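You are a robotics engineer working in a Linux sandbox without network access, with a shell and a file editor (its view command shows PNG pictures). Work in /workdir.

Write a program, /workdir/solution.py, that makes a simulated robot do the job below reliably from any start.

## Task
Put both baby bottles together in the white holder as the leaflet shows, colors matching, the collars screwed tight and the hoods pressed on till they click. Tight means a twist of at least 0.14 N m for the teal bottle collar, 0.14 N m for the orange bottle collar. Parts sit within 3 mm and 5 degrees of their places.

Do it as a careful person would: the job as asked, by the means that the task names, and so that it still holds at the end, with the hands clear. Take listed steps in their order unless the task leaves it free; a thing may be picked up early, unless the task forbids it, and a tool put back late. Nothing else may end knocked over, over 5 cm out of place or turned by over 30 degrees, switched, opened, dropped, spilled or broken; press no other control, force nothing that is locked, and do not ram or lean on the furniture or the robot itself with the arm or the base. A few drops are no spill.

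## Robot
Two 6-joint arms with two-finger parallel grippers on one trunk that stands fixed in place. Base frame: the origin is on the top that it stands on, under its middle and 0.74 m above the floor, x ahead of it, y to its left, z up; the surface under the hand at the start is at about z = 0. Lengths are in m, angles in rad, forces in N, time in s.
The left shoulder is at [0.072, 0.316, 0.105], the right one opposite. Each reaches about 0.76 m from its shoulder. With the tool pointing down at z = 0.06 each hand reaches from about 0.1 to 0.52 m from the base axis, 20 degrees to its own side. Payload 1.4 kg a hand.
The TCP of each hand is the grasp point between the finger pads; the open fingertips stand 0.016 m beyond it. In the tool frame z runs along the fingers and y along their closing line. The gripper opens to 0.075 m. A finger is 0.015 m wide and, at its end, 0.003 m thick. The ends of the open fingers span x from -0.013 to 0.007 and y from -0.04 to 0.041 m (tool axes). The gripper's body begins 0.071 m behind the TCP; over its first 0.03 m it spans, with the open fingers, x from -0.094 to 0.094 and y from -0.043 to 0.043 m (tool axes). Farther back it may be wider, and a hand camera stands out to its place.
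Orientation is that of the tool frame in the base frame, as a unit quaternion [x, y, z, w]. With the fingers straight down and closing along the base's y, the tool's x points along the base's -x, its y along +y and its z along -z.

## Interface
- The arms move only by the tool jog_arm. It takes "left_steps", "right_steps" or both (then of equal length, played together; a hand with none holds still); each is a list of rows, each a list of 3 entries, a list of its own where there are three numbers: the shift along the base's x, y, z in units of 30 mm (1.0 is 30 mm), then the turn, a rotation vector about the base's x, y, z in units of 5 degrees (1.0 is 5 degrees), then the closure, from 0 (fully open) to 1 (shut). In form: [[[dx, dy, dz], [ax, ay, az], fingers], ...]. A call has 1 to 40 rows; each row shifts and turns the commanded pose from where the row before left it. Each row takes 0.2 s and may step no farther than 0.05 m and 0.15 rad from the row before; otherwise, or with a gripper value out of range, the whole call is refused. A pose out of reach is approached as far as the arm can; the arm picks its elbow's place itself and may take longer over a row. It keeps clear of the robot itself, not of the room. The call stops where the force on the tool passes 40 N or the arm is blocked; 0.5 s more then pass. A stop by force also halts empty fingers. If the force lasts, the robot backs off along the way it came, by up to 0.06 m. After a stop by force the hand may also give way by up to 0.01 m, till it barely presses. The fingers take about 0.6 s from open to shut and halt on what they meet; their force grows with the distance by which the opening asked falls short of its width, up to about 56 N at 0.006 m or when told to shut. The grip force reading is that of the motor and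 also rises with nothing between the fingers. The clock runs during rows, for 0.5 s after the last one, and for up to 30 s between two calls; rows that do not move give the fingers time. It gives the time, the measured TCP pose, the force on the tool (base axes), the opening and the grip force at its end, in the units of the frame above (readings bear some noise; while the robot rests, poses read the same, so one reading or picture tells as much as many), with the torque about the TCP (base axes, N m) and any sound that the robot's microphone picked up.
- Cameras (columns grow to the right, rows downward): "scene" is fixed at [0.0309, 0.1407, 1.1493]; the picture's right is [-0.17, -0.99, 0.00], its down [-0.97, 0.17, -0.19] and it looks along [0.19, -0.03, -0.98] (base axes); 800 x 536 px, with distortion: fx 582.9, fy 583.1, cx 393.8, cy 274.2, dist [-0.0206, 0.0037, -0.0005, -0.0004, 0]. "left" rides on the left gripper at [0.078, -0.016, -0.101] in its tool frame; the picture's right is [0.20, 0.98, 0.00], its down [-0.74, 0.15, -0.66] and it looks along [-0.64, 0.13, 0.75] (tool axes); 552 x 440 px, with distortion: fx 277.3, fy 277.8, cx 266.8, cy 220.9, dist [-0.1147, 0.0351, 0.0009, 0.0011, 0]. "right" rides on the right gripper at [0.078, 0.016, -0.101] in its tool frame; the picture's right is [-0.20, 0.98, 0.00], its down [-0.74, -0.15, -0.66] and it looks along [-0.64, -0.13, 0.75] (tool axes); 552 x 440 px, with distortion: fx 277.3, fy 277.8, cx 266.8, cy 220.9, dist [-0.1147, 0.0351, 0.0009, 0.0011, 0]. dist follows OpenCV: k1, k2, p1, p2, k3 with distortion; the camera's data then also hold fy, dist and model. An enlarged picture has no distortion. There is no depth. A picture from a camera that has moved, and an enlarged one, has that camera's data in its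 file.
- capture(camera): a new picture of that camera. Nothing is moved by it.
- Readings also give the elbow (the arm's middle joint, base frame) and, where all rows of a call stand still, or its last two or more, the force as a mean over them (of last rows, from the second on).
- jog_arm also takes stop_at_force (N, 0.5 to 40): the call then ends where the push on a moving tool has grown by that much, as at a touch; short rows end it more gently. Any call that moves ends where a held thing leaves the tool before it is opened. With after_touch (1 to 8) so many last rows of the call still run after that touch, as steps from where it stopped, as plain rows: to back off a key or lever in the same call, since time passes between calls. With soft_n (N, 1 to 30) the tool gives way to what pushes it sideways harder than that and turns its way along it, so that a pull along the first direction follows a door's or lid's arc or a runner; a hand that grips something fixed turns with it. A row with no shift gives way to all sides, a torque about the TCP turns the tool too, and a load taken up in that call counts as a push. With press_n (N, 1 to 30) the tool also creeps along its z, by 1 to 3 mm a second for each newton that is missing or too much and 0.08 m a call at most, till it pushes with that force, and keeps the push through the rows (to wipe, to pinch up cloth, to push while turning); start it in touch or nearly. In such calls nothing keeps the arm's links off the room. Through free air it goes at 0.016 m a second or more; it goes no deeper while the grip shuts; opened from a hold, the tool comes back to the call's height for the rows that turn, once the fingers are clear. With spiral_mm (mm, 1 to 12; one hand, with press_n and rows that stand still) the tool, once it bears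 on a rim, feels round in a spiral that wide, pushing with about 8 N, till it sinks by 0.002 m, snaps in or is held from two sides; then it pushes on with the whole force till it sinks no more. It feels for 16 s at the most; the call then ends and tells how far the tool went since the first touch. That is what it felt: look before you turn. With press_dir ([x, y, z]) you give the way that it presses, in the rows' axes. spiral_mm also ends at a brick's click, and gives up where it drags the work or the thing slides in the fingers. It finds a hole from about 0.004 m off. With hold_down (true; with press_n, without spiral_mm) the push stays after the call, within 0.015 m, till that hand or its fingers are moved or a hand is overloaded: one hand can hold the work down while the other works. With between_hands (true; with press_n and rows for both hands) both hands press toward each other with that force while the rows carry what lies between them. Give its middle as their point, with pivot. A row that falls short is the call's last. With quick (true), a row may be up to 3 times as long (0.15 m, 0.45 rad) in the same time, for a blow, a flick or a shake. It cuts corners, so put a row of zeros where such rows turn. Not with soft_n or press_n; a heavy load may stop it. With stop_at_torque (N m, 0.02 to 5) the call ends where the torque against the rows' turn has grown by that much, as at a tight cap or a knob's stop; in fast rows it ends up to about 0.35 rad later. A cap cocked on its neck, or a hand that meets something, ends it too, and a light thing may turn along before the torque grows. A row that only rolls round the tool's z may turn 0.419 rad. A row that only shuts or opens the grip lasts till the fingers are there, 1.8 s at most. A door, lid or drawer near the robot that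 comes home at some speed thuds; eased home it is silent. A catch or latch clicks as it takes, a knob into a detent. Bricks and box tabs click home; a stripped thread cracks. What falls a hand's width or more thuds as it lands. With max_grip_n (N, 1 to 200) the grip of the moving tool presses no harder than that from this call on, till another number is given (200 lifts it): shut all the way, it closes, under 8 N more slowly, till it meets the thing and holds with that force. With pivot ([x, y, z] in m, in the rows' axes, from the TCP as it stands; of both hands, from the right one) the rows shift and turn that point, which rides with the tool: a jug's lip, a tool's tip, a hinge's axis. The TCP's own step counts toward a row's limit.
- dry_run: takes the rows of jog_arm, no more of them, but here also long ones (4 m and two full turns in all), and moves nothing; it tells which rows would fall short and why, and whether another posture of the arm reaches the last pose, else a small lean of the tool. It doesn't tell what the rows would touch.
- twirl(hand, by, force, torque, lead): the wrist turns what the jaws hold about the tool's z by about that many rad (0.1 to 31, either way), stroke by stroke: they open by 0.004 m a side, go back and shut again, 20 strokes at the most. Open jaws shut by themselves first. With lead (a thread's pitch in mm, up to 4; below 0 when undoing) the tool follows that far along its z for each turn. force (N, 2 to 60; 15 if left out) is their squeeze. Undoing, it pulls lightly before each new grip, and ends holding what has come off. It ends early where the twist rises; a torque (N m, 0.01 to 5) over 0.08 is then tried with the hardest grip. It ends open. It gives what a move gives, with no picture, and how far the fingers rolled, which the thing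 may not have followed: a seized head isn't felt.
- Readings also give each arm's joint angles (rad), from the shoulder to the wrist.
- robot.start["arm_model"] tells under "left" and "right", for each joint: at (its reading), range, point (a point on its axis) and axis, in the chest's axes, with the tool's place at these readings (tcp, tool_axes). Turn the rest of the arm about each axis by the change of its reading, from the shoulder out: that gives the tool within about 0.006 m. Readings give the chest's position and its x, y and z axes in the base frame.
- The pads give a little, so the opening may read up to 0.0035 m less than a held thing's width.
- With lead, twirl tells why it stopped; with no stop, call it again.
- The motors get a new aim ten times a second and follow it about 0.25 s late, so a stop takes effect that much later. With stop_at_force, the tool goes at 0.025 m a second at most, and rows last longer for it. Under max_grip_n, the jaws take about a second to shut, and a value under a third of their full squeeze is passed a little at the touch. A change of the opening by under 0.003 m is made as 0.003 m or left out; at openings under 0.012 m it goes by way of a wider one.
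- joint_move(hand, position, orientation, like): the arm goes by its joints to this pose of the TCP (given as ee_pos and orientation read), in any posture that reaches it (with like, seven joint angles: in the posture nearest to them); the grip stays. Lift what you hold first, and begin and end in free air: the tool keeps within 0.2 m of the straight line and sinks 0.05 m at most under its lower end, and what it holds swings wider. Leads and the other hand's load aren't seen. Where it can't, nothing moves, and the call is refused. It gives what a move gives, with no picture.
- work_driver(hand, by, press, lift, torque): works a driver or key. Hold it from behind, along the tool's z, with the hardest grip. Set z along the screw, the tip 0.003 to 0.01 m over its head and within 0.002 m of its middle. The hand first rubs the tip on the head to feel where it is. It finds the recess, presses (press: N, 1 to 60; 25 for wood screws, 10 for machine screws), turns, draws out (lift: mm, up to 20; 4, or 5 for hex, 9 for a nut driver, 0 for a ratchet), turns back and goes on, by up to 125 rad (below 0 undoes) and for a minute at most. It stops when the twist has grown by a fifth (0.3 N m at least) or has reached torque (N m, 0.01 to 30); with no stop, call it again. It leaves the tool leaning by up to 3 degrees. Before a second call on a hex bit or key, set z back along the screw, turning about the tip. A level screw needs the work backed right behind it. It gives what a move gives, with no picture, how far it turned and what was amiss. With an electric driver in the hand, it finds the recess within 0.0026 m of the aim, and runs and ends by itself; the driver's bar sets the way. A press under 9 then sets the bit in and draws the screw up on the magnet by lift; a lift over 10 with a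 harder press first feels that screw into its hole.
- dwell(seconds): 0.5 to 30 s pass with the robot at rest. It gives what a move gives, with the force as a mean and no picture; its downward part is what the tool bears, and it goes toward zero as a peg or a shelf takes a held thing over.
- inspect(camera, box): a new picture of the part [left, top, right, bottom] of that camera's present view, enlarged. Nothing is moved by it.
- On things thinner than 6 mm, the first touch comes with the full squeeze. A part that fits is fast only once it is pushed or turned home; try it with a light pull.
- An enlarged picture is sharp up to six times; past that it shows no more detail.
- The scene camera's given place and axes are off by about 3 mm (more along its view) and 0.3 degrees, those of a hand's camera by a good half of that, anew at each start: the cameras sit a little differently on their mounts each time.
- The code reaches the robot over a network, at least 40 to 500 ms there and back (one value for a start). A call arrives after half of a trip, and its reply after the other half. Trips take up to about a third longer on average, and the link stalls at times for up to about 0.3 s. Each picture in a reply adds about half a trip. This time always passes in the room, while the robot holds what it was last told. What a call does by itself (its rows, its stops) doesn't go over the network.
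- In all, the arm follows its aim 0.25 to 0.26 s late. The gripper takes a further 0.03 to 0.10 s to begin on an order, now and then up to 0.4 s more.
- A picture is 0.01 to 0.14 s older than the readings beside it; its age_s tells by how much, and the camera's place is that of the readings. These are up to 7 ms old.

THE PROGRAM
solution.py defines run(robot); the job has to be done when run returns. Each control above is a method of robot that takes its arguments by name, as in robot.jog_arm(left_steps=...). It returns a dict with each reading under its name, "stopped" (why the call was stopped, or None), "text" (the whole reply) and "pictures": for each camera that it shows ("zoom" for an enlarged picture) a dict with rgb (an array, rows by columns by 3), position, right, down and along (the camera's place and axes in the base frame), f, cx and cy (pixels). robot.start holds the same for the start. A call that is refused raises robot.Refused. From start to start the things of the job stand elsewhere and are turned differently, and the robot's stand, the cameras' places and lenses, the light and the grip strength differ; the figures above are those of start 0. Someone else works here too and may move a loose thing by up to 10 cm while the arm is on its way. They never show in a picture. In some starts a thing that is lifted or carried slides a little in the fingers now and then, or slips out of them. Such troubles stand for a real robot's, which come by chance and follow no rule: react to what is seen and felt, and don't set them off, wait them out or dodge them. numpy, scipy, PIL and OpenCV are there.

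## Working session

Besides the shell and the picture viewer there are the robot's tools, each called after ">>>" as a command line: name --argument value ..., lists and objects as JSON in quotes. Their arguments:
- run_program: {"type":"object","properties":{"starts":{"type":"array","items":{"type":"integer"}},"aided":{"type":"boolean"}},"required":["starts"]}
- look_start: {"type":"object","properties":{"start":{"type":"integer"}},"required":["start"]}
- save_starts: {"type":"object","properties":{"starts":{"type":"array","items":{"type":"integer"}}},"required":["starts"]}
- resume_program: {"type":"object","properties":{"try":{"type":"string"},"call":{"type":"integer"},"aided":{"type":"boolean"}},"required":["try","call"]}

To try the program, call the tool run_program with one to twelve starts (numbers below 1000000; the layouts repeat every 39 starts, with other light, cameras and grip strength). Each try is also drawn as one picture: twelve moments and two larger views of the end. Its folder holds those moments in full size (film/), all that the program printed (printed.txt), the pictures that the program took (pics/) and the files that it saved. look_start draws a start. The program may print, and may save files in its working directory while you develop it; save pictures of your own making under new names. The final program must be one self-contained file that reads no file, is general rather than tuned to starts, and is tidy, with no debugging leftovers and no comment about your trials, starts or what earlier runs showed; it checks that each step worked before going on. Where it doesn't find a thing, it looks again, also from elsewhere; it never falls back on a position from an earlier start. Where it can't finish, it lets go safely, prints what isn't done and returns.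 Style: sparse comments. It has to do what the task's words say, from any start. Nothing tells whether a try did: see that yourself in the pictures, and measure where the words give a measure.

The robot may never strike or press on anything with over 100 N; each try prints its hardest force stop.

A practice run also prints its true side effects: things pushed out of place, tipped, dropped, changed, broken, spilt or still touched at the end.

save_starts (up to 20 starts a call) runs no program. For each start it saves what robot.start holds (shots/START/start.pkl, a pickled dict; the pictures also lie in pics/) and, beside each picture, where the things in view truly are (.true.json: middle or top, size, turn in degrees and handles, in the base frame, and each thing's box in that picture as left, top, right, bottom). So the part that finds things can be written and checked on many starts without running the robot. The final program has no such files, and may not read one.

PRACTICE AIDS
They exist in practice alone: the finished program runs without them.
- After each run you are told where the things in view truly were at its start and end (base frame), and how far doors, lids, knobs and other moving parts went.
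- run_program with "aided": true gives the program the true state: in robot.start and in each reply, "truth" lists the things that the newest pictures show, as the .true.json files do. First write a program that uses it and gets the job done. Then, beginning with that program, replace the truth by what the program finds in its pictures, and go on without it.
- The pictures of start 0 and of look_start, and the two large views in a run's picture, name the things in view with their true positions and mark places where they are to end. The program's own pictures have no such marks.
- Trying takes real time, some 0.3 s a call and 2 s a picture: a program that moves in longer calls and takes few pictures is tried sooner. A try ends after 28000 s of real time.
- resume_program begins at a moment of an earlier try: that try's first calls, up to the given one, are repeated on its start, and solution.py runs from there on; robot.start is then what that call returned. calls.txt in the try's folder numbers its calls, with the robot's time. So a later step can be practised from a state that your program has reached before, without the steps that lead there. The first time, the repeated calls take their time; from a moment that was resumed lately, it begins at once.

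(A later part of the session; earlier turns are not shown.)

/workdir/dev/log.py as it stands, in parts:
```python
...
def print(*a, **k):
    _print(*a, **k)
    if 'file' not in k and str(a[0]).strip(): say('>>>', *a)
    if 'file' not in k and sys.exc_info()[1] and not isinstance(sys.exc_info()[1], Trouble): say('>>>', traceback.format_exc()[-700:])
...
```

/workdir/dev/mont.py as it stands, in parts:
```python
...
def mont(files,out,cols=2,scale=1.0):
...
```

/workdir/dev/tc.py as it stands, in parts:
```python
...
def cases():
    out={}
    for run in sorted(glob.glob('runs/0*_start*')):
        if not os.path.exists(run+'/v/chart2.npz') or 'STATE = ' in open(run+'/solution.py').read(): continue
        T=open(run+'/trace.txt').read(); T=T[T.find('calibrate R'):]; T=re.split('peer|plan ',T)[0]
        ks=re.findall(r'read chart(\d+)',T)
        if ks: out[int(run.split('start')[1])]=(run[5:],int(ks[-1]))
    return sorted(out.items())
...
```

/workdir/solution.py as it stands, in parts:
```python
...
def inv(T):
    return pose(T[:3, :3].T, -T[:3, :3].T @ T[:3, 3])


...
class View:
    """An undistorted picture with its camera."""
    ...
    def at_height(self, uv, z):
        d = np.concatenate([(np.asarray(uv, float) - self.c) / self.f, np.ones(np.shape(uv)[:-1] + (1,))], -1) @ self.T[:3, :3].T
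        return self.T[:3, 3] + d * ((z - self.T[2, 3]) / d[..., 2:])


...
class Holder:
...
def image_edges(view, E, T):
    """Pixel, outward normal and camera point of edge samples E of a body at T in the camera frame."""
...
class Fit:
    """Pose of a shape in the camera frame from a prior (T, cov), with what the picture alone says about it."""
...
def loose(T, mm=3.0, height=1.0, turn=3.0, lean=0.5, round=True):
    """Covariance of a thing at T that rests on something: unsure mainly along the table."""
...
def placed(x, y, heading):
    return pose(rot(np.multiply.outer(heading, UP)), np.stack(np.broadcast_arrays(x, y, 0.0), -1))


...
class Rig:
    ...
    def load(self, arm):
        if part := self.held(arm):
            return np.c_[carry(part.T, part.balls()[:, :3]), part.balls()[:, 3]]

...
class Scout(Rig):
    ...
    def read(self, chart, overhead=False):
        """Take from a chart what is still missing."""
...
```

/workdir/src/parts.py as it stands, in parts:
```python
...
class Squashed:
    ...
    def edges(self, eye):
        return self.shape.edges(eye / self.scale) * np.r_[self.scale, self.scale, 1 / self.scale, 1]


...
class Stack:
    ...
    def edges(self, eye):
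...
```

```bash
cd /workdir && cat src/vis.py; cat runs/047_start160/pics/272_zoom.json; echo; cat runs/047_start160/pics/271_right.json; echo; cat dev/rc.py | head -40; cat dev/log.py
```

```text
TINT = np.array([[-.7, .7, .2], [-.75, .45, .45], [.7, 0, -.7], [-.65, 0, .75], [0, .3, .95], [-.4, .2, .9], [0, 0, 0]])
GREEN, TEAL, ORANGE, BLUE, WHITE, CREAM, SHADE = range(7)


def twist(x):
    return pose(rot(x[3:]), x[:3])


def untwist(T):
    return np.r_[T[:3, 3], rotvec(T[:3, :3])]


def carry(T, P):
    return np.asarray(P) @ T[:3, :3].T + T[:3, 3]


class View:
    """An undistorted picture with its camera."""
    EITHER, HUE = np.float32([0, 0.13, 0.13, 0.13, 0, 0.3, 1]), 0.8

    def __init__(self, pic):
        self.rgb, self.f, self.c = pic['rgb'], pic['f'], np.array([pic['cx'], pic['cy']])
        self.h, self.w = self.rgb.shape[:2]
        self.k = pic.get('dist')
        if self.k is not None:
            K = lambda fy: np.array([[self.f, 0, self.c[0]], [0, fy, self.c[1]], [0, 0, 1]])
            self.rgb = cv2.undistort(self.rgb, K(pic['fy']), np.asarray(self.k, float), None, K(self.f))
        u, _, vt = np.linalg.svd(np.stack([pic['right'], pic['down'], pic['along']], 1))
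        self.T = pose(u @ vt, pic['position'])
        self.blurs, self.white = {}, None

    def logs(self, sigma):
        """The logarithm of the blurred picture; the last few are kept."""
        image = self.blurs.pop(sigma, None)
        if image is None:
            self.blurs = dict(list(self.blurs.items())[-2:])
            image = self.rgb.astype(np.float32)
            cv2.GaussianBlur(image, (0, 0), sigma, image)
            image += 12
            cv2.log(image, image)
        self.blurs[sigma] = image
        return image

    def contrast(self, d, tint):
        """How strongly colour steps d (..., 3) speak for an edge of the tint; any sharp step counts a little."""
        cold, rosy = d[..., 2] - d[..., 0], d @ np.float32([1.75, -2.5, 0.75])
        hue = np.where(tint == WHITE, 0.7 * cold, (tint == CREAM) * np.maximum(self.HUE * np.abs(cold), rosy))
        either = np.maximum(self.EITHER[tint] * np.linalg.norm(d, axis=-1), hue)
        return np.maximum(np.sum(d * TINT[tint].astype(np.float32), -1), either - 0.03)

    def redness(self, points):
        red, green, _ = sample(self.logs(1), self.project(points)[None])[0].T
        return np.exp(np.median(red - green))

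    def suits(self, colour, tint):
        """Whether blue is less red than this camera's white, and cream is not."""
        return self.white is None or np.where(colour[..., 0] < 0.9 * self.white * colour[..., 1], tint != CREAM, tint != BLUE)

    def edginess(self, uv, n, tint, blur):
        step = sample(self.logs(blur), uv - 1.3 * blur * n) - sample(self.logs(blur), uv + 1.3 * blur * n)
        r = np.clip(self.contrast(step, tint), 0, None) * self.inside(uv)
        return r / (r + 0.15)

    def pixel(self, C):
        return self.f * C[..., :2] / np.maximum(C[..., 2:], 1e-3) + self.c

    def distort(self, uv):
        r2 = np.minimum(np.sum((uv - self.c) ** 2, -1, keepdims=True) / self.f ** 2, 2)
        return uv if self.k is None else self.c + (uv - self.c) * (1 + self.k[0] * r2 + self.k[1] * r2 ** 2)

    def project(self, P):
        return self.pixel(carry(inv(self.T), P))

    def inside(self, uv, edge=2):
        return (uv[..., 0] > edge) & (uv[..., 0] < self.w - 1 - edge) & (uv[..., 1] > edge) & (uv[..., 1] < self.h - 1 - edge)

    def past(self, balls):
        """Which pixels the balls leave free."""
        mask = np.zeros((self.h, self.w), np.uint8)
        mask[4:-4, 4:-4] = 1
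        for centre, radius in zip(carry(inv(self.T), balls[:, :3]), balls[:, 3]):
            if centre[2] > radius:
                cv2.circle(mask, np.round(self.pixel(centre)).astype(int).tolist(), int(self.f * radius / centre[2] * 1.05), 0, -1)
        return mask

    def at_height(self, uv, z):
        d = np.concatenate([(np.asarray(uv, float) - self.c) / self.f, np.ones(np.shape(uv)[:-1] + (1,))], -1) @ self.T[:3, :3].T
        return self.T[:3, 3] + d * ((z - self.T[2, 3]) / d[..., 2:])


def sample(image, uv):
    uv = uv.astype(np.float32)
    return cv2.remap(image, uv[..., 0], uv[..., 1], cv2.INTER_LINEAR, borderMode=cv2.BORDER_REPLICATE)


def circle_edge(r, z, tint, sign=1, n=48, centre=(0, 0)):
    """Edge samples: point, tangent, direction away from the tinted side, tint."""
    a = (np.arange(n) + 0.5) * 2 * np.pi / n
    out = np.stack([np.cos(a), np.sin(a), 0 * a], 1)
    return np.c_[r * out + [centre[0], centre[1], z], np.cross(UP, out), sign * out, np.full(n, tint)]


def line_edge(a, b, out, tint, n):
    a, b = np.asarray(a, float), np.asarray(b, float)
    t = ((np.arange(n) + 0.5) / n)[:, None]
    return np.c_[a + (b - a) * t, np.tile(np.r_[unit(b - a), out, tint], (n, 1))]


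class Holder:
    HALF, TOP, HOLE, RING, BORE = (0.0996, 0.0476), 0.032, 0.052, 0.0377, 0.0305

    def edges(self, eye):
        (a, b), z = self.HALF, self.TOP
        E = []
        for x, tint in ((-self.HOLE, TEAL), (self.HOLE, ORANGE)):
            E += [circle_edge(self.RING, z, tint, 1, 48, (x, 0)), circle_edge(self.BORE, z, tint, -1, 32, (x, 0))]
        for s in (-1, 1):
            if s * eye[1] < b:
                E.append(line_edge([-a, s * b, z], [a, s * b, z], [0, s, 0], WHITE, 40))
            if s * eye[0] < a:
                E.append(line_edge([s * a, -b, z], [s * a, b, z], [s, 0, 0], WHITE, 20))
        return np.vstack(E)

    def hides(self, eye, P, reach, grow):
        """Whether the points lie below the top and behind or inside the block."""
        d = P - eye
        ta, tb = (np.array([[-self.HALF[0], -self.HALF[1], 0], [*self.HALF, self.TOP + grow]])[:, None] - eye) / (d + 1e-12)
        return np.minimum(ta, tb).max(1) < np.minimum(np.maximum(ta, tb).min(1), reach)


class Lathe:
    """A solid of revolution; profile, rings (r, z, tint, side of the tint) and the creases seen from close by in mm."""

    def __init__(self, profile, tint, rings=(), creases=()):
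        P = np.array(profile, float) / 1000
        self.P = np.vstack([[0, P[0, 1]], P, [0, P[-1, 1]]])
        self.step = np.diff(self.P, axis=0)
        self.normal = unit(self.step[:, ::-1] * [1, -1])
        self.tint = np.broadcast_to(tint, len(self.step))
        self.rings, self.radius, self.height = rings, P[:, 0].max(), P[-1, 1]
        self.close = [(r, z, SHADE, 0) for r, z in creases] + [ring for ring in rings if ring[3]]

    def hides(self, eye, P, reach=1.0, grow=0.0):
        """Whether the rays from the eye to P, times reach, pass through the solid."""
        d = (P - eye)[:, None]
        keep = self.step[:, 1] > 0
        (r, z), (dr, dz) = self.P[:-1][keep].T, self.step[keep].T
        rise = np.where(np.abs(d[..., 2]) < 1e-9, 1e-9, d[..., 2])
        ta, tb = (z - eye[2]) / rise, (z + dz - eye[2]) / rise
        lo, hi = np.maximum(np.minimum(ta, tb), 0), np.minimum(np.maximum(ta, tb), np.reshape(reach, (-1, 1)))
        r0, r1 = r + grow + dr / dz * (eye[2] - z), dr / dz * rise
        a, b, c = np.sum(d[..., :2] ** 2, -1) - r1 ** 2, d[..., :2] @ eye[:2] - r0 * r1, eye[:2] @ eye[:2] - r0 ** 2
        mid = np.clip(-b / np.where(np.abs(a) < 1e-12, 1e-12, a), lo, hi)
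        least = np.minimum.reduce([(a * t + 2 * b) * t + c for t in (lo, hi, mid)])
        return ((least < 0) & (lo < hi)).any(1)

    def edges(self, eye):
        E, rho, phi = [], np.hypot(*eye[:2]) + 1e-9, np.arctan2(eye[1], eye[0])
        facing = lambda C, n: n[0] * np.sum((eye - C[:, :3]) * C[:, 6:9], 1) + n[1] * (eye[2] - C[:, 2]) > 0
        for i in range(1, len(self.step)):
            (r, z), na, nb = self.P[i], self.normal[i - 1], self.normal[i]
            if na[0] * nb[1] - na[1] * nb[0] > 0:
                C = circle_edge(r, z, min(self.tint[i - 1:i + 1]), 1, int(r / 0.0005) + 8)
                C = C[facing(C, na) != facing(C, nb)]
                C[:, 6:9] = unit(C[:, 6:9] * (na + nb)[0] + UP * (na + nb)[1])
                E.append(C)
            if nb[0] > 0 and abs(cos := (r - nb[1] * (eye[2] - z) / nb[0]) / rho) < 1:
                for a in (phi - np.arccos(cos), phi + np.arccos(cos)):
                    spun = lambda p: [p[0] * np.cos(a), p[0] * np.sin(a), p[1]]
                    n = int(np.linalg.norm(self.step[i]) / 0.003) + 1
                    E.append(line_edge(spun(self.P[i]), spun(self.P[i + 1]), spun(nb), self.tint[i], n))
        E = np.vstack(E)
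        ray = unit(E[:, :3] - eye)
        out = unit(np.cross(ray, E[:, 3:6]))
        out *= np.sign(np.sum(out * E[:, 6:9], 1))[:, None]
        E = [E[~self.hides(eye, E[:, :3] + 0.0004 * out, 3.0)]]
        for r, z, tint, side in self.close if np.linalg.norm(eye) < 0.35 else self.rings:
            C = circle_edge(r / 1000, z / 1000, tint, -1, int(r * (2 if tint != SHADE else 1)) + 8)
            if side:
                C = C[np.sum(C[:, 6:9] * unit(C[:, :3] - eye), 1) > 0.2]
                C[:, 6:9] = -side * UP
            E.append(C[~self.hides(eye, C[:, :3] + 0.0015 * unit(eye - C[:, :3]))])
        return np.vstack(E)


def image_edges(view, E, T):
    """Pixel, outward normal and camera point of edge samples E of a body at T in the camera frame."""
    C = carry(T, E[:, :3])
    uv = view.pixel(C)
    t = unit(view.pixel(C + 1e-4 * E[:, 3:6] @ T[:3, :3].T) - uv)
    n = np.stack([t[:, 1], -t[:, 0]], 1)
    away = view.pixel(C + 1e-4 * E[:, 6:9] @ T[:3, :3].T) - uv
    return uv, n * np.where(np.sum(n * away, 1) < 0, -1, 1)[:, None], C


def responses(view, uv, n, tint, step, half):
    """Edge strength along each normal at offsets -half..half steps."""
    sigma = 1 if step < 1.5 else 2 ** round(np.log2(step * 0.6))
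    s = np.arange(-half - 4, half + 5) * step
    t = np.stack([-n[:, 1], n[:, 0]], 1) * 1.5 * step
    line = uv[:, None] + n[:, None] * s[None, :, None]
    col = sum(np.exp(sample(view.logs(sigma), line + k * t[:, None])) for k in (-1, 0, 1)) / 3
    d = 2 * (col[:, 3:-5] - col[:, 5:-3]) / (col[:, :-8] + col[:, 8:])
    return view.contrast(d, tint[:, None]) * view.inside(line[:, 4:-4]) * view.suits(col[:, :-8], tint[:, None])


def find_edges(view, uv, n, tint, step, half):
    """Offset in pixels of the likeliest edge on each normal, and its weight."""
    r = responses(view, uv, n, tint, step, half)
    k = np.arange(-half, half + 1)
    peak = np.zeros_like(r, bool)
    peak[:, 1:-1] = (r[:, 1:-1] >= r[:, :-2]) & (r[:, 1:-1] > r[:, 2:])
    strength = np.clip(r, 0, None) ** 2
    strength = strength / (strength + 0.12 ** 2)
    i = np.clip(np.argmax(peak * strength * np.exp(-(k / half) ** 2), 1), 1, 2 * half - 1)
    rows = np.arange(len(r))
    lo, mid, hi = r[rows, i - 1], r[rows, i], r[rows, i + 1]
    shift = np.clip(0.5 * (lo - hi) / np.minimum(lo - 2 * mid + hi, -1e-6), -0.5, 0.5)
    return (k[i] + shift) * step, peak[rows, i] * strength[rows, i]


def edge_jacobian(view, C, n, T):
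    """Change of the normal offsets with a small twist of the body in its own frame."""
    g = np.c_[n, -np.sum(n * C[:, :2], 1) / C[:, 2]] * (view.f / C[:, 2:]) @ T[:3, :3]
    return np.c_[g, np.cross(carry(inv(T), C), g)]


def search(view, E, T, cov, rng, keep=3):
    """The poses near T, within its covariance, whose outline best follows the picture's edges."""
    E = E[::len(E) // 130 + 1]
    uv, n, C = image_edges(view, E, T)
    val, vec = np.linalg.eigh(cov)
    root = vec * np.sqrt(np.clip(val, 0, None))
    _, reach, axes = np.linalg.svd(edge_jacobian(view, C, n, T) @ root / np.sqrt(len(E)), full_matrices=False)
    blur = float(np.clip(2 ** np.round(np.log2(reach[0] / 3 + 1e-3)), 1, 8))
    active = reach > blur / 2
    Z = rng.normal(0, 1.3, (1500, 6)) * active
    for _ in range(3):
        X = Z @ axes @ root.T
        P = view.pixel(carry(T, E[:, :3] @ np.swapaxes(rot(X[:, 3:]), 1, 2) + X[:, None, :3]))
        score = view.edginess(P, n, E[:, 9].astype(int), blur).mean(1) - 0.002 * np.sum(Z ** 2, 1)
        best = []
        for _ in range(keep):
            best.append(np.argmax(score))
            score[np.linalg.norm((Z - Z[best[-1]]) * reach, axis=1) < 2 * blur] -= 1
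        Z = np.repeat(Z[best], 150, 0)
        Z += rng.normal(0, 1, Z.shape) * np.minimum(blur / (reach + 1e-6), 0.7) * (np.arange(len(Z)) % 150 > 0)[:, None]
        blur = max(blur / 2, 1.0)
    return X[best]


class Fit:
    """Pose of a shape in the camera frame from a prior (T, cov), with what the picture alone says about it."""

    def __init__(self, view, shape, T, cov, hidden, rng):
        self.view, self.shape, self.prior, self.cov, self.hidden = view, shape, T, cov + np.eye(6) * 1e-10, hidden
        self.T, self.quality, self.seen, self.surprise = T, 0.0, 0.0, 0.0
        E, share = self.visible(T)
        if len(E) >= 15:
            tries = [self.refine(x) for x in search(view, E, T, cov, rng)]
            self.T, self.quality, self.seen, self.surprise, self.info = max(tries, key=lambda t: t[1] * t[2] - 0.002 * t[3])

    def visible(self, T):
        E = self.shape.edges(inv(T)[:3, 3])
        C = carry(T, E[:, :3])
        good = self.view.inside(self.view.pixel(C), 4) & (C[:, 2] > 0.02) & ~self.hidden(carry(self.view.T, C))
        return E[good], good.mean()

    def refine(self, x):
        stiff = np.linalg.inv(self.cov)
        for i, step in enumerate((2, 2, 1.4, 1, 1)):
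            T = self.prior @ twist(x)
            if i in (0, 2):
                E, share = self.visible(T)
            if len(E) < 15:
                return T, 0.0, share, 0.0, np.zeros((6, 6))
            uv, n, C = image_edges(self.view, E, T)
            d, w = find_edges(self.view, uv, n, E[:, 9].astype(int), step, 4)
            J, dx = edge_jacobian(self.view, C, n, T), np.zeros(6)
            for scale in (2, 1.4, 1, 1):
                weight = w / (1 + ((d - J @ dx) / (1.3 * step * scale)) ** 2) ** 2
                info = J.T @ (J * weight[:, None]) / 1.5
                dx = np.linalg.solve(info + stiff, J.T @ (weight * d) / 1.5 - stiff @ x)
            x = untwist(twist(x) @ twist(dx))
        quality = np.average(np.minimum(2 * w, 1) * (np.abs(d - J @ dx) < 1.5), weights=np.where(E[:, 9] == WHITE, 0.4, 1))
        return self.prior @ twist(x), quality, share, x @ stiff @ x, info

    def tempered(self, prior, noise):
        """Log evidence, pose and covariance under another prior, allowing for errors of that covariance in what the picture says."""
        damp = np.linalg.inv(np.eye(6) + self.info @ noise)
        pull, info = damp @ (np.linalg.inv(self.cov) + self.info) @ untwist(inv(self.prior) @ self.T), damp @ self.info
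        cov = np.linalg.solve(np.eye(6) + prior @ info, prior)
        evidence = (pull @ cov @ pull - np.linalg.slogdet(np.eye(6) + prior @ info)[1]) / 2
        return evidence, self.prior @ twist(cov @ pull), (cov + cov.T) / 2
{"position": [-0.2194, -0.1827, 1.4148], "right": [0.1906, -0.9817, 0.0], "down": [-0.922, -0.179, -0.3432], "along": [0.337, 0.0654, -0.9392], "f": 3243.5, "cx": 424.1, "cy": 60.1, "age_s": 0.024}
{"position": [0.0125, -0.1636, 0.3116], "right": [-0.6731, 0.7023, 0.2318], "down": [0.0765, -0.2457, 0.9664], "along": [0.7356, 0.6681, 0.1117], "f": 277.3, "cx": 266.8, "cy": 220.9, "fy": 277.8, "dist": [-0.1147, 0.0351, 0.0009, 0.0011, 0], "model": "radial", "age_s": 0.038}
# rebuild the overview chart of a clean run from its pictures: rchart(run, [picture numbers])
exec(open('dev/td8.py').read().split('\nif __name__')[0])
import json,glob
def pic(run,n):
    f=glob.glob(f'runs/{run}/pics/{n:03d}_*.png')[0]; d=json.load(open(f[:-3]+'json')); d['rgb']=cv2.imread(f)[...,::-1].copy(); return View(d)
def rchart(run,ns,balls=np.zeros((0,4))):
    c=None
    for n in ns:
        v=pic(run,n); c=c or Chart('scene',v.T[:3,3]); c.add(v,balls)
    return c


import sys, io, os, pickle, time, traceback, base64, zlib
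np.set_printoptions(suppress=True, linewidth=200)
TR = open('trace.txt', 'w'); os.makedirs('v', exist_ok=True)
G = dict(calls=0, depth=0, view=0, truth={}, job=None, im=None)
TN = {'tall bottle': 'tall baby bottle', 'short bottle': 'short baby bottle', 'tall vent': 'long vent tube', 'short vent': 'short vent tube', 'teat': 'wide teat'}
def tname(name): return TN.get(name) or name.replace(' ', ' bottle ')
def say(*a):
    print('%4d %4.0f %s' % (G['calls'], G['job'].now['t'] if G['job'] else 0, ' ' * G['depth']) + ' '.join(map(str, a)), file=TR, flush=True)
def mm(v): return '(%s)' % ','.join('%.0f' % (1000 * x) for x in v)
def mm1(v): return '(%s)' % ','.join('%.1f' % (1000 * x) for x in v)
def short(a):
    if isinstance(a, Part): return a.name
    if isinstance(a, Stack): return a.colour + '-stack'
    if isinstance(a, Plan): return short((a.score, a.arm, a.lean, a.relay)) + ' w%s' % (a.hold and a.hold[2])
    if isinstance(a, Arm): return a.side[0].upper()
    if isinstance(a, (float, np.floating)): return '%.2f' % a
    if isinstance(a, (bool, np.bool_, int, str)) or a is None: return str(a)
    if isinstance(a, np.ndarray) and a.shape == (4, 4): return mm(a[:3, 3])
    if isinstance(a, np.ndarray) and a.shape == (3,): return mm(a)
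    if isinstance(a, np.ndarray) and a.ndim == 1: return '[%d]' % len(a)
    if isinstance(a, (tuple, list)) and len(a) < 6: return ' '.join(map(short, a))
    return '_'
def off(job, body):
    part = body if isinstance(body, Part) else next(iter(body.members), None)
    if part is None or part.T is None: return '-'
    T = job.where(part); mid = carry(T, [0, 0, part.shape.height / 2]); tilt = np.degrees(np.arccos(T[2, 2].clip(-1, 1)))
    s = '%s t%.0f' % (mm(mid), tilt)
    c = G['truth'].get(tname(part.name))
    if c:
        o = min(c, key=lambda o: np.linalg.norm(o['centre'] - mid)); s += ' err%s T%d' % (mm(mid - o['centre']), o['tilt'])
    if part.hand is not None:
        s += ' in%s %.0f' % (mm1(carry(part.T, part.level * UP)), np.degrees(np.arctan2(part.T[0, 2], -part.T[2, 2])))
    return s
def flush_view():
    if G['im'] is not None:
        im = G['im']; k = min(1, 640 / max(im.shape[:2]))
        cv2.imwrite('v/%03d.jpg' % G['view'], cv2.resize(im, None, fx=k, fy=k, interpolation=cv2.INTER_AREA)[..., ::-1]); G['im'] = None
def around(cls, name):
    def deco(f):
        old = getattr(cls, name); setattr(cls, name, lambda self, *a, **k: f(old, self, *a, **k))
    return deco
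@around(Rig, 'call')
def _(old, self, control, **k):
    G['job'] = self; r = old(self, control, **k); G['calls'] += 1
    if r.get('pictures') and r.get('truth'):
        for n in {o['name'] for o in r['truth']}: G['truth'][n] = [o for o in r['truth'] if o['name'] == n]
    if r.get('stopped') or r.get('heard'): say('!!', r.get('stopped'), r.get('heard'))
    return r
@around(Rig, 'picture')
def _(old, self, *a, **k):
    flush_view(); v = old(self, *a, **k); G['view'] += 1; G['im'] = v.rgb.copy(); v.number = G['view']; return v
@around(Rig, 'fit')
def _(old, self, view, shape, T, cov, target=None):
    f = old(self, view, shape, T, cov, target); G['fits'] = G.get('fits', '') + ' q%.2f/%.2f' % (f.quality, f.seen)
    if G['im'] is not None and G['im'].shape == view.rgb.shape:
        E = f.visible(f.T)[0]
        if len(E):
            for q in image_edges(view, E, f.T)[0]: cv2.circle(G['im'], tuple(np.clip(np.round(q), -99, 9999).astype(int).tolist()), 1, (255, 0, 255) if f.quality > 0.4 else (255, 0, 0), -1)
    return f
@around(Rig, 'see')
def _(old, self, view, body, *a, **k):
    G['fits'] = ''; r = old(self, view, body, *a, **k); say('see', short(body), 'v%d' % view.number, view.name[0], r, G['fits'], off(self, body)); return r
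@around(Rig, 'see_holder')
def _(old, self, view, *a):
    G['fits'] = ''; r = old(self, view, *a); h = self.cal.holder()[:3, 3]; o = G['truth'].get('bottle holder')
    say('holder v%d' % view.number, view.name[0], r, G['fits'], 's%.0f' % getattr(self.cal, 'surprise', 0), mm(h[:2]), 'err' + mm(h[:2] - o[0]['centre'][:2]) if o else ''); return r
@around(Rig, 'fingers')
def _(old, self, arm, opening, *a, **k):
    old(self, arm, opening, *a, **k)
    if opening == 0 and (a[0] < 25 or a[0] == 48): say('shut %.1f' % (1000 * arm.opening))
@around(Rig, 'lower')
def _(old, self, arm, T):
    r = old(self, arm, T); say('lower', r, mm1(self.tool(arm)[:3, 3] - T[:3, 3]), np.round(self.now[arm.side + '_force'])); return r
@around(Scout, 'read')
def _(old, self, chart, *a, **k):
    before, n, t = self.missing(), len(self.guesses), time.process_time(); rgb = chart.rgb.copy()
    G['charts'] = G.get('charts', 0) + 1
    cv2.imwrite('v/chart%d.jpg' % G['charts'], rgb[..., ::-1], [cv2.IMWRITE_JPEG_QUALITY, 97]); np.savez_compressed('v/chart%d' % G['charts'], eye=chart.T[:3, 3], known=np.packbits(chart.known))
    old(self, chart, *a, **k)
    say('read chart%d %.0fs' % (G['charts'], time.process_time() - t), ' '.join('%s%.2f' % (k[0], v) for k, v in self.shares.items()), 'others', len(self.others), 'missing:', [p.name for p in self.missing()], 'guess:', [s.name + mm(s.T[:2, 3]) for s in self.guesses[n:]])
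    for p in before:
        if p.T is not None: say(' +', p.name, off(self, p))
@around(Scout, 'read_leaflets')
def _(old, self, camera):
    old(self, camera); o = G['truth'].get('leaflet')
    say('leaflets', camera, ['%.2f%s' % (w, mm(carry(T, [0.0965, 0, 0])[:2])) for w, T in self.leaflets], mm(o[0]['centre'][:2]) if o else '')
class Saver(pickle.Pickler):
    def persistent_id(self, o):
        if isinstance(o, type) and globals().get(o.__name__) is o: return o.__name__
        if o is G['job'].robot: return 'robot'
        if isinstance(o, np.ndarray) and o.size > 200000 and not any(o is getattr(G['job'].table, k, None) for k in ('table', 'near', 'known')): return 'none'
def save_state(job):
    b = io.BytesIO(); now = job.now; job.now = {k: v for k, v in now.items() if k != 'pictures'}
    job.lens = {k: v for k, v in job.lens.items()}; Saver(b).dump(job); job.now = now; open('v/state%d.bin' % G['calls'], 'wb').write(zlib.compress(b.getvalue(), 1))
def load_state(robot, data, calls):
    class Loader(pickle.Unpickler):
        def persistent_load(self, i): return robot if i == 'robot' else None if i == 'none' else globals()[i]
    job = Loader(io.BytesIO(zlib.decompress(base64.b64decode(data)))).load(); job.now = {**job.now, **robot.start}; G['calls'] = calls
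    fresh = [Stack('orange', ORANGE, 'short', Holder.HOLE, 90), Stack('teal', TEAL, 'tall', -Holder.HOLE, 140)]
    for a, b in list(zip(job.parts, [p for s in fresh for p in s.parts])) + list(zip(job.stacks, fresh)):
        for k, v in b.__dict__.items():
            if k not in a.__dict__ or k == 'holds': a.__dict__[k] = v
    [a.__dict__.setdefault(k, v) for s, a in job.arms.items() for k, v in Arm(s).__dict__.items()]; job.__dict__.setdefault('missed', []); job.__dict__.setdefault('astray', False)
    return job
def traced(name, keep=False):
    cls = next(c for c in Job.__mro__ if name in c.__dict__)
    @around(cls, name)
    def _(old, self, *a, **k):
        G['job'] = self
        if keep: save_state(self)
        if name != 'advance': say(name, *map(short, a)); G['depth'] += 1
        try:
            r = old(self, *a, **k)
            if r is not None and name != 'advance' and short(r) != '_': say('->', short(r))
            return r
        finally: G['depth'] -= name != 'advance'
for _n in 'overview peer calibrate plan take set_down set_aside place sits sweep screw stiffest press'.split(): traced(_n)
@around(Job, 'stroke')
def _(old, self, arm, part, poses, push):
    r = old(self, arm, part, poses, push); say('stroke', push, '%.2f' % r); return r
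@around(Job, 'sunk')
def _(old, self, *a):
    r = old(self, *a); say('sunk', r and '%.1f' % (1000 * r)); return r
for _n in ('advance', 'survey'): traced(_n, True)
Job.PATIENCE = 9
_print = print
def print(*a, **k):
    _print(*a, **k)
    if 'file' not in k and str(a[0]).strip(): say('>>>', *a)
    if 'file' not in k and sys.exc_info()[1] and not isinstance(sys.exc_info()[1], Trouble): say('>>>', traceback.format_exc()[-700:])
_run = run
def run(robot):
    try:
        if 'STATE' in globals(): load_state(robot, *STATE).work()
        else: _run(robot)
    except Exception: print(traceback.format_exc()[-900:])
    finally: flush_view(); say('end', __import__('resource').getrusage(0).ru_maxrss // 1024, 'MB'); _print(' ' * 3000)
```

```bash
cd /workdir && cat > dev/h160.py <<'E'
exec(open('solution.py').read())
import json,glob,sys
sys.path.insert(0,'dev'); from mont import mont
np.set_printoptions(suppress=True,precision=1,linewidth=200)
def pic(run,n):
    f=glob.glob(f'runs/{run}/pics/{n:03d}_*.png')[0]; d=json.load(open(f[:-3]+'json')); d['rgb']=cv2.imread(f)[...,::-1].copy(); return View(d)
run='047_start160'; rng=np.random.default_rng(0)
v=pic(run,81)
# first guess from picture 81
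best=None
c=v.at_height([v.w/2,v.h/2],0.032)
for a in range(0,360,15):
    T=placed(c[0],c[1],np.radians(a))
    f=Fit(v,Holder(),inv(v.T)@T,loose(T,10,4,6,.3,False),lambda P:np.zeros(len(P),bool),rng)
    if best is None or f.quality>best[0]: best=(f.quality,v.T@f.T)
T0=best[1]; print(best[0],T0[:3,3]*1000)
ims=[]
for n in (81,157,195,209,233,257,272,292,293,301,318,339,372,405,592):
    v=pic(run,n)
    f=Fit(v,Holder(),inv(v.T)@T0,loose(T0,6,.3,3,.1,False),lambda P:np.zeros(len(P),bool),rng)
    T=v.T@f.T; D=inv(T0)@T
    print(n,'q%.2f'%f.quality,(T[:3,3]-T0[:3,3])*1000,'%.1f'%np.degrees(np.arctan2(D[1,0],D[0,0])))
    if n in (209,272,292):
        im=v.rgb[...,::-1].copy()
        for q in image_edges(v,Holder().edges(inv(inv(v.T)@T0)[:3,3]),inv(v.T)@T0)[0]: cv2.circle(im,tuple(np.round(q).astype(int).tolist()),2,(255,0,255),-1)
        ims.append(im)
mont(ims,'/tmp/m1.png',3)
for n in (267,270,271,277):
    v=pic(run,n); print(n,v.T[:3,3]*1000,v.T[:3,2]*100)
E
OMP_NUM_THREADS=1 python dev/h160.py; cat src/parts.py
```

```text
1.0 [180.1 -96.9   3.1]
81 q1.00 [-0.  0.  0.] -0.0
157 q0.95 [-0.1  0.3  0. ] 0.0
195 q0.84 [0.  0.2 0. ] -0.0
209 q0.82 [-0.  0.  0.] -0.0
233 q0.78 [0.  0.2 0. ] -0.0
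257 q0.77 [0.1 0.2 0. ] -0.0
272 q0.38 [ 0.1 -0.   0. ] -0.0
292 q0.79 [ 2.  -9.5  0. ] -4.5
293 q0.79 [ 2.1 -9.2  0. ] -4.5
301 q0.80 [ 2.1 -9.3  0. ] -4.5
318 q0.43 [ 2.2 -8.7  0. ] -3.4
339 q0.77 [ 2.  -9.3  0. ] -4.5
372 q0.75 [ 2.  -9.3  0. ] -4.4
405 q0.76 [ 2.1 -9.3  0. ] -4.5
592 q0.74 [  1.3 -10.    0. ] -4.6
267 [ 262.1 -337.   189.4] [ -0.6 -23.6 -97.2]
270 [  12.5 -163.6  311.6] [73.6 66.8 11.2]
271 [  12.5 -163.6  311.6] [73.6 66.8 11.2]
277 [  17.8 -163.6  218.1] [72.1 69.2 -3.9]


def bottle_shape(h, tint):
    profile = [(24.8, 0), (27.8, 3), (27.8, h - 41.3), (28.1, h - 41.2), (28.1, h - 25.4), (27.8, h - 25.3), (21.3, h - 15.5), (21.3, h)]
    return Lathe(profile, [WHITE] * 4 + [tint] + [WHITE] * 4, [(28.1, h - 41.2, tint, 1), (28.1, h - 25.4, tint, -1)])


def vent_shape(h):
    return Lathe([(3, 0), (5, 2), (5, h - 41), (17.4, h - 20), (17.4, h - 11), (21, h - 11), (21, h - 8), (10, h - 8), (10, h)], BLUE)


def teat_shape():
    return Lathe([(21, 0), (21, 3), (17.2, 3), (15.3, 15), (6.2, 25.4), (6.1, 34.2), (3.8, 38)], CREAM, [], [(21, 3), (17.2, 3)])


def collar_shape(tint):
    profile = [(27.4, 0), (27.4, 11), (24.85, 11), (24.85, 17), (23.4, 20)]
    return Lathe(profile, tint, [(17, 20, tint, 0)], [(22.8, 0), (27.4, 11), (24.85, 11), (23.4, 20), (17, 20)])


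def hood_shape(tint):
    return Lathe([(28, 0), (28, 18.3), (17.2, 44), (13.4, 48)], tint)


class Squashed:
    """A shape squeezed along its y."""

    def __init__(self, shape, ratio):
        self.shape, self.scale = shape, np.array([1, ratio, 1])

    def edges(self, eye):
        return self.shape.edges(eye / self.scale) * np.r_[self.scale, self.scale, 1 / self.scale, 1]


# A way to grip a part: at what height (below zero: from the top), how far out on the fingers, the width there,
# how good it is for moving the part aside, the force, how much the part gives, and the closing line's skew and shift from the axis.
Hold = namedtuple('Hold', 'level tip width merit squeeze give skew aside', defaults=(0.55, 20, 0.0, 0.0, 0.0))
HOLDS = {'bottle': [Hold(-0.033, 0.002, 0.056, 0.75), Hold(0.025, 0.002, 0.056)],
         'vent': [Hold(-0.0095, 0.004, 0.042, 0.75), Hold(-0.05, 0.009, 0.01), Hold(0.022, 0.012, 0.01)]
         + [Hold(-0.02, 0.005, 0.04, 0.45, skew=skew, aside=0.01 * skew) for skew in (0.55, -0.55, 0.8, -0.8)],
         'teat': [Hold(0.015, 0.008, 0.033, 0.75, 6, 0.005), Hold(0.034, 0.01, 0.012, 0.55, 11, 0.002)],
         'collar': [Hold(0.012, 0.008, 0.056, 0.75)] + [Hold(0.016, 0.01, 0.012, aside=aside) for aside in (0.02, -0.02)],
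         'hood': [Hold(0.014, 0.008, 0.056, 0.75, 10, 0.002)]}


class Part:
    """A part with its pose and that pose's covariance: in the base frame, or in the frame of the tool that holds it."""

    def __init__(self, name, kind, shape):
        self.name, self.kind, self.shape = name, kind, shape
        self.tint, self.holds = shape.tint[0], HOLDS[kind]
        self.vague = {'teat': (0.002, 2.0), 'hood': (0.003, 2.0), 'collar': (0.0012, 1.0)}.get(kind, (0.002, 1.0))
        self.T = self.cov = self.hand = self.last = None
        self.seated, self.members, self.refuted, self.daring = False, [self], [], 0.0
        self.use(self.holds[0])

    def use(self, hold):
        self.hold, self.level, self.width, self.span = hold, hold.level % self.shape.height, hold.width, min(hold.width + 0.02, 0.075)

    def looks(self):
        if self.hand and self.hold.give:
            return Squashed(self.shape, min((self.hand.opening + 0.0008) / self.width, 1))
        return self.shape

    def spread(self, *sigmas):
        """Covariance of shifts, and of turns about the place of the grip."""
        return seen_from(standing(-self.level * UP), spread(*sigmas, 0))

    def grasp(self, heading, tilt):
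        """Tool poses in the part's frame."""
        R = rot([self.hold.skew, 0, 0]) @ tool_axes(0.0, tilt)
        return placed(0, 0, heading) @ pose(R, [0, self.hold.aside, self.level] - self.hold.tip * R[:, 2])

    def attitudes(self):
        """The ways in which the part can lie on the table, the usual one first."""
        slant = np.degrees(np.arctan2(self.shape.height - 0.013, 0.016))
        tilts = {'bottle': (0, 90), 'vent': (slant,), 'teat': (0, 115), 'collar': (0, 180, 90), 'hood': (0, 180, 113)}[self.kind]
        return [self.on_table(R) for R in rot(np.radians(tilts)[:, None] * [0, 1, 0])]

    def rests(self):
        """The attitudes from which the part can be picked up for use."""
        return [T[:3, :3] for T in self.attitudes() if T[2, 2] > -0.9 and (self.kind != 'collar' or T[2, 2] > 0.9)]

    def on_table(self, R):
        return pose(R, -R @ (self.level * UP) * [1, 1, 0] - (self.outline() @ R[2]).min() * UP)

    def rest(self, T):
        self.T, self.hand = pose(frame_along(T[:3, 2]), T[:3, 3]), None

    def lose(self, T):
        self.last, self.T, self.hand = carry(T, self.level * UP), None, None

    def refute(self):
        self.refuted.append((carry(self.T, self.level * UP), self.T[:3, 2]))
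        self.lose(self.T)

    def headroom(self, T):
        """How far the fingers must rise from their grip to pass over the part at T."""
        return carry(T, self.outline())[:, 2].max() - carry(T, self.level * UP)[2] + 0.03

    def outline(self):
        return np.vstack([circle_edge(r, z, 0, n=14)[:, :3] for r, z in self.shape.P[1:-1]])

    def blocks(self):
        P, out = self.shape.P, []
        cuts = {'vent': (0, self.shape.height - 0.04), 'teat': (0, 0.004, 0.024), 'hood': (0, 0.032)}.get(self.kind, (0,))
        for lo, hi in zip(cuts, cuts[1:] + (self.shape.height,)):
            r = np.interp(np.linspace(lo + 1e-4, hi - 1e-4, 50), P[1:-1, 1], P[1:-1, 0]).max()
            out.append(Block(self.T @ standing([0, 0, (lo + hi) / 2]), [r, r, (hi - lo) / 2], True))
        return out

    def balls(self):
        """Balls in the part's frame that roughly fill it."""
        P, out = self.shape.P, []
        for z in np.arange(0.006, self.shape.height, 0.012):
            r = np.interp(np.linspace(z - 0.006, z + 0.006, 9), P[1:-1, 1], P[1:-1, 0]).max()
            turns = np.arange(8) * np.pi / 4 if r > 0.01 else [0]
            out += [[max(r - 0.007, 0) * np.cos(a), max(r - 0.007, 0) * np.sin(a), z, 0.007] for a in turns]
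        return np.array(out)


class Stack:
    """A hole of the holder, the parts that belong there, and the heights of those that are in place."""
    FLOOR, PITCH, TRAVEL = 0.006, 0.003, 0.006
    hand = None

    def __init__(self, colour, tint, size, x, height):
        self.colour, self.x, self.level = colour, x, height / 1000
        self.parts = [Part(f'{size} bottle', 'bottle', bottle_shape(height, tint)), Part(f'{size} vent', 'vent', vent_shape(height + 1)),
                      Part('teat', 'teat', teat_shape()), Part(f'{colour} collar', 'collar', collar_shape(tint)),
                      Part(f'{colour} hood', 'hood', hood_shape(tint))]
        self.members, self.fast, self.T, self.cov = {}, set(), None, None
        self.turned, self.running = 0.0, None

    def height(self, part):
        """Where the part comes to rest before it is screwed or pressed."""
        return {'bottle': 0, 'vent': 0.01, 'teat': self.level + 0.003, 'collar': self.level - 0.005, 'hood': self.level + 0.001}[part.kind]

    def above(self, z):
        return standing(carry(self.T, self.level * UP) + (z - self.level) * UP)

    def rest(self, T):
        self.T = T
        for part, z in self.members.items():
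            part.T = T @ standing(z * UP)

    def add(self, part):
        if not self.members:
            self.T = part.T
        part.seated, self.members[part] = True, self.height(part)
        self.steady()

    def top(self):
        return list(self.members)[-1]

    def take_off(self):
        part = self.top()
        part.seated = False
        del self.members[part]
        part.lose(part.T)

    def steady(self):
        """Take the stack to stand upright under its rim, as it does when left alone."""
        self.rest(standing([*self.above(0)[:2, 3], self.FLOOR]))
        self.cov = loose(self.T, 1.5, 0.5, 0, 0.4)

    def looks(self):
        return self

    def outline(self):
        P = np.vstack([part.outline() + z * UP for part, z in self.members.items()])
        return P[P[:, 2] > self.level - 0.05]

    def edges(self, eye):
        out = []
        for part, z in self.members.items():
            E = part.shape.edges(eye - z * UP) + np.r_[z * UP, np.zeros(7)]
            for other, h in self.members.items():
                if other is not part:
                    E = E[~other.shape.hides(eye - h * UP, E[:, :3] - h * UP, 0.985, 0.0005)]
            out.append(E)
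        return np.vstack(out)
```

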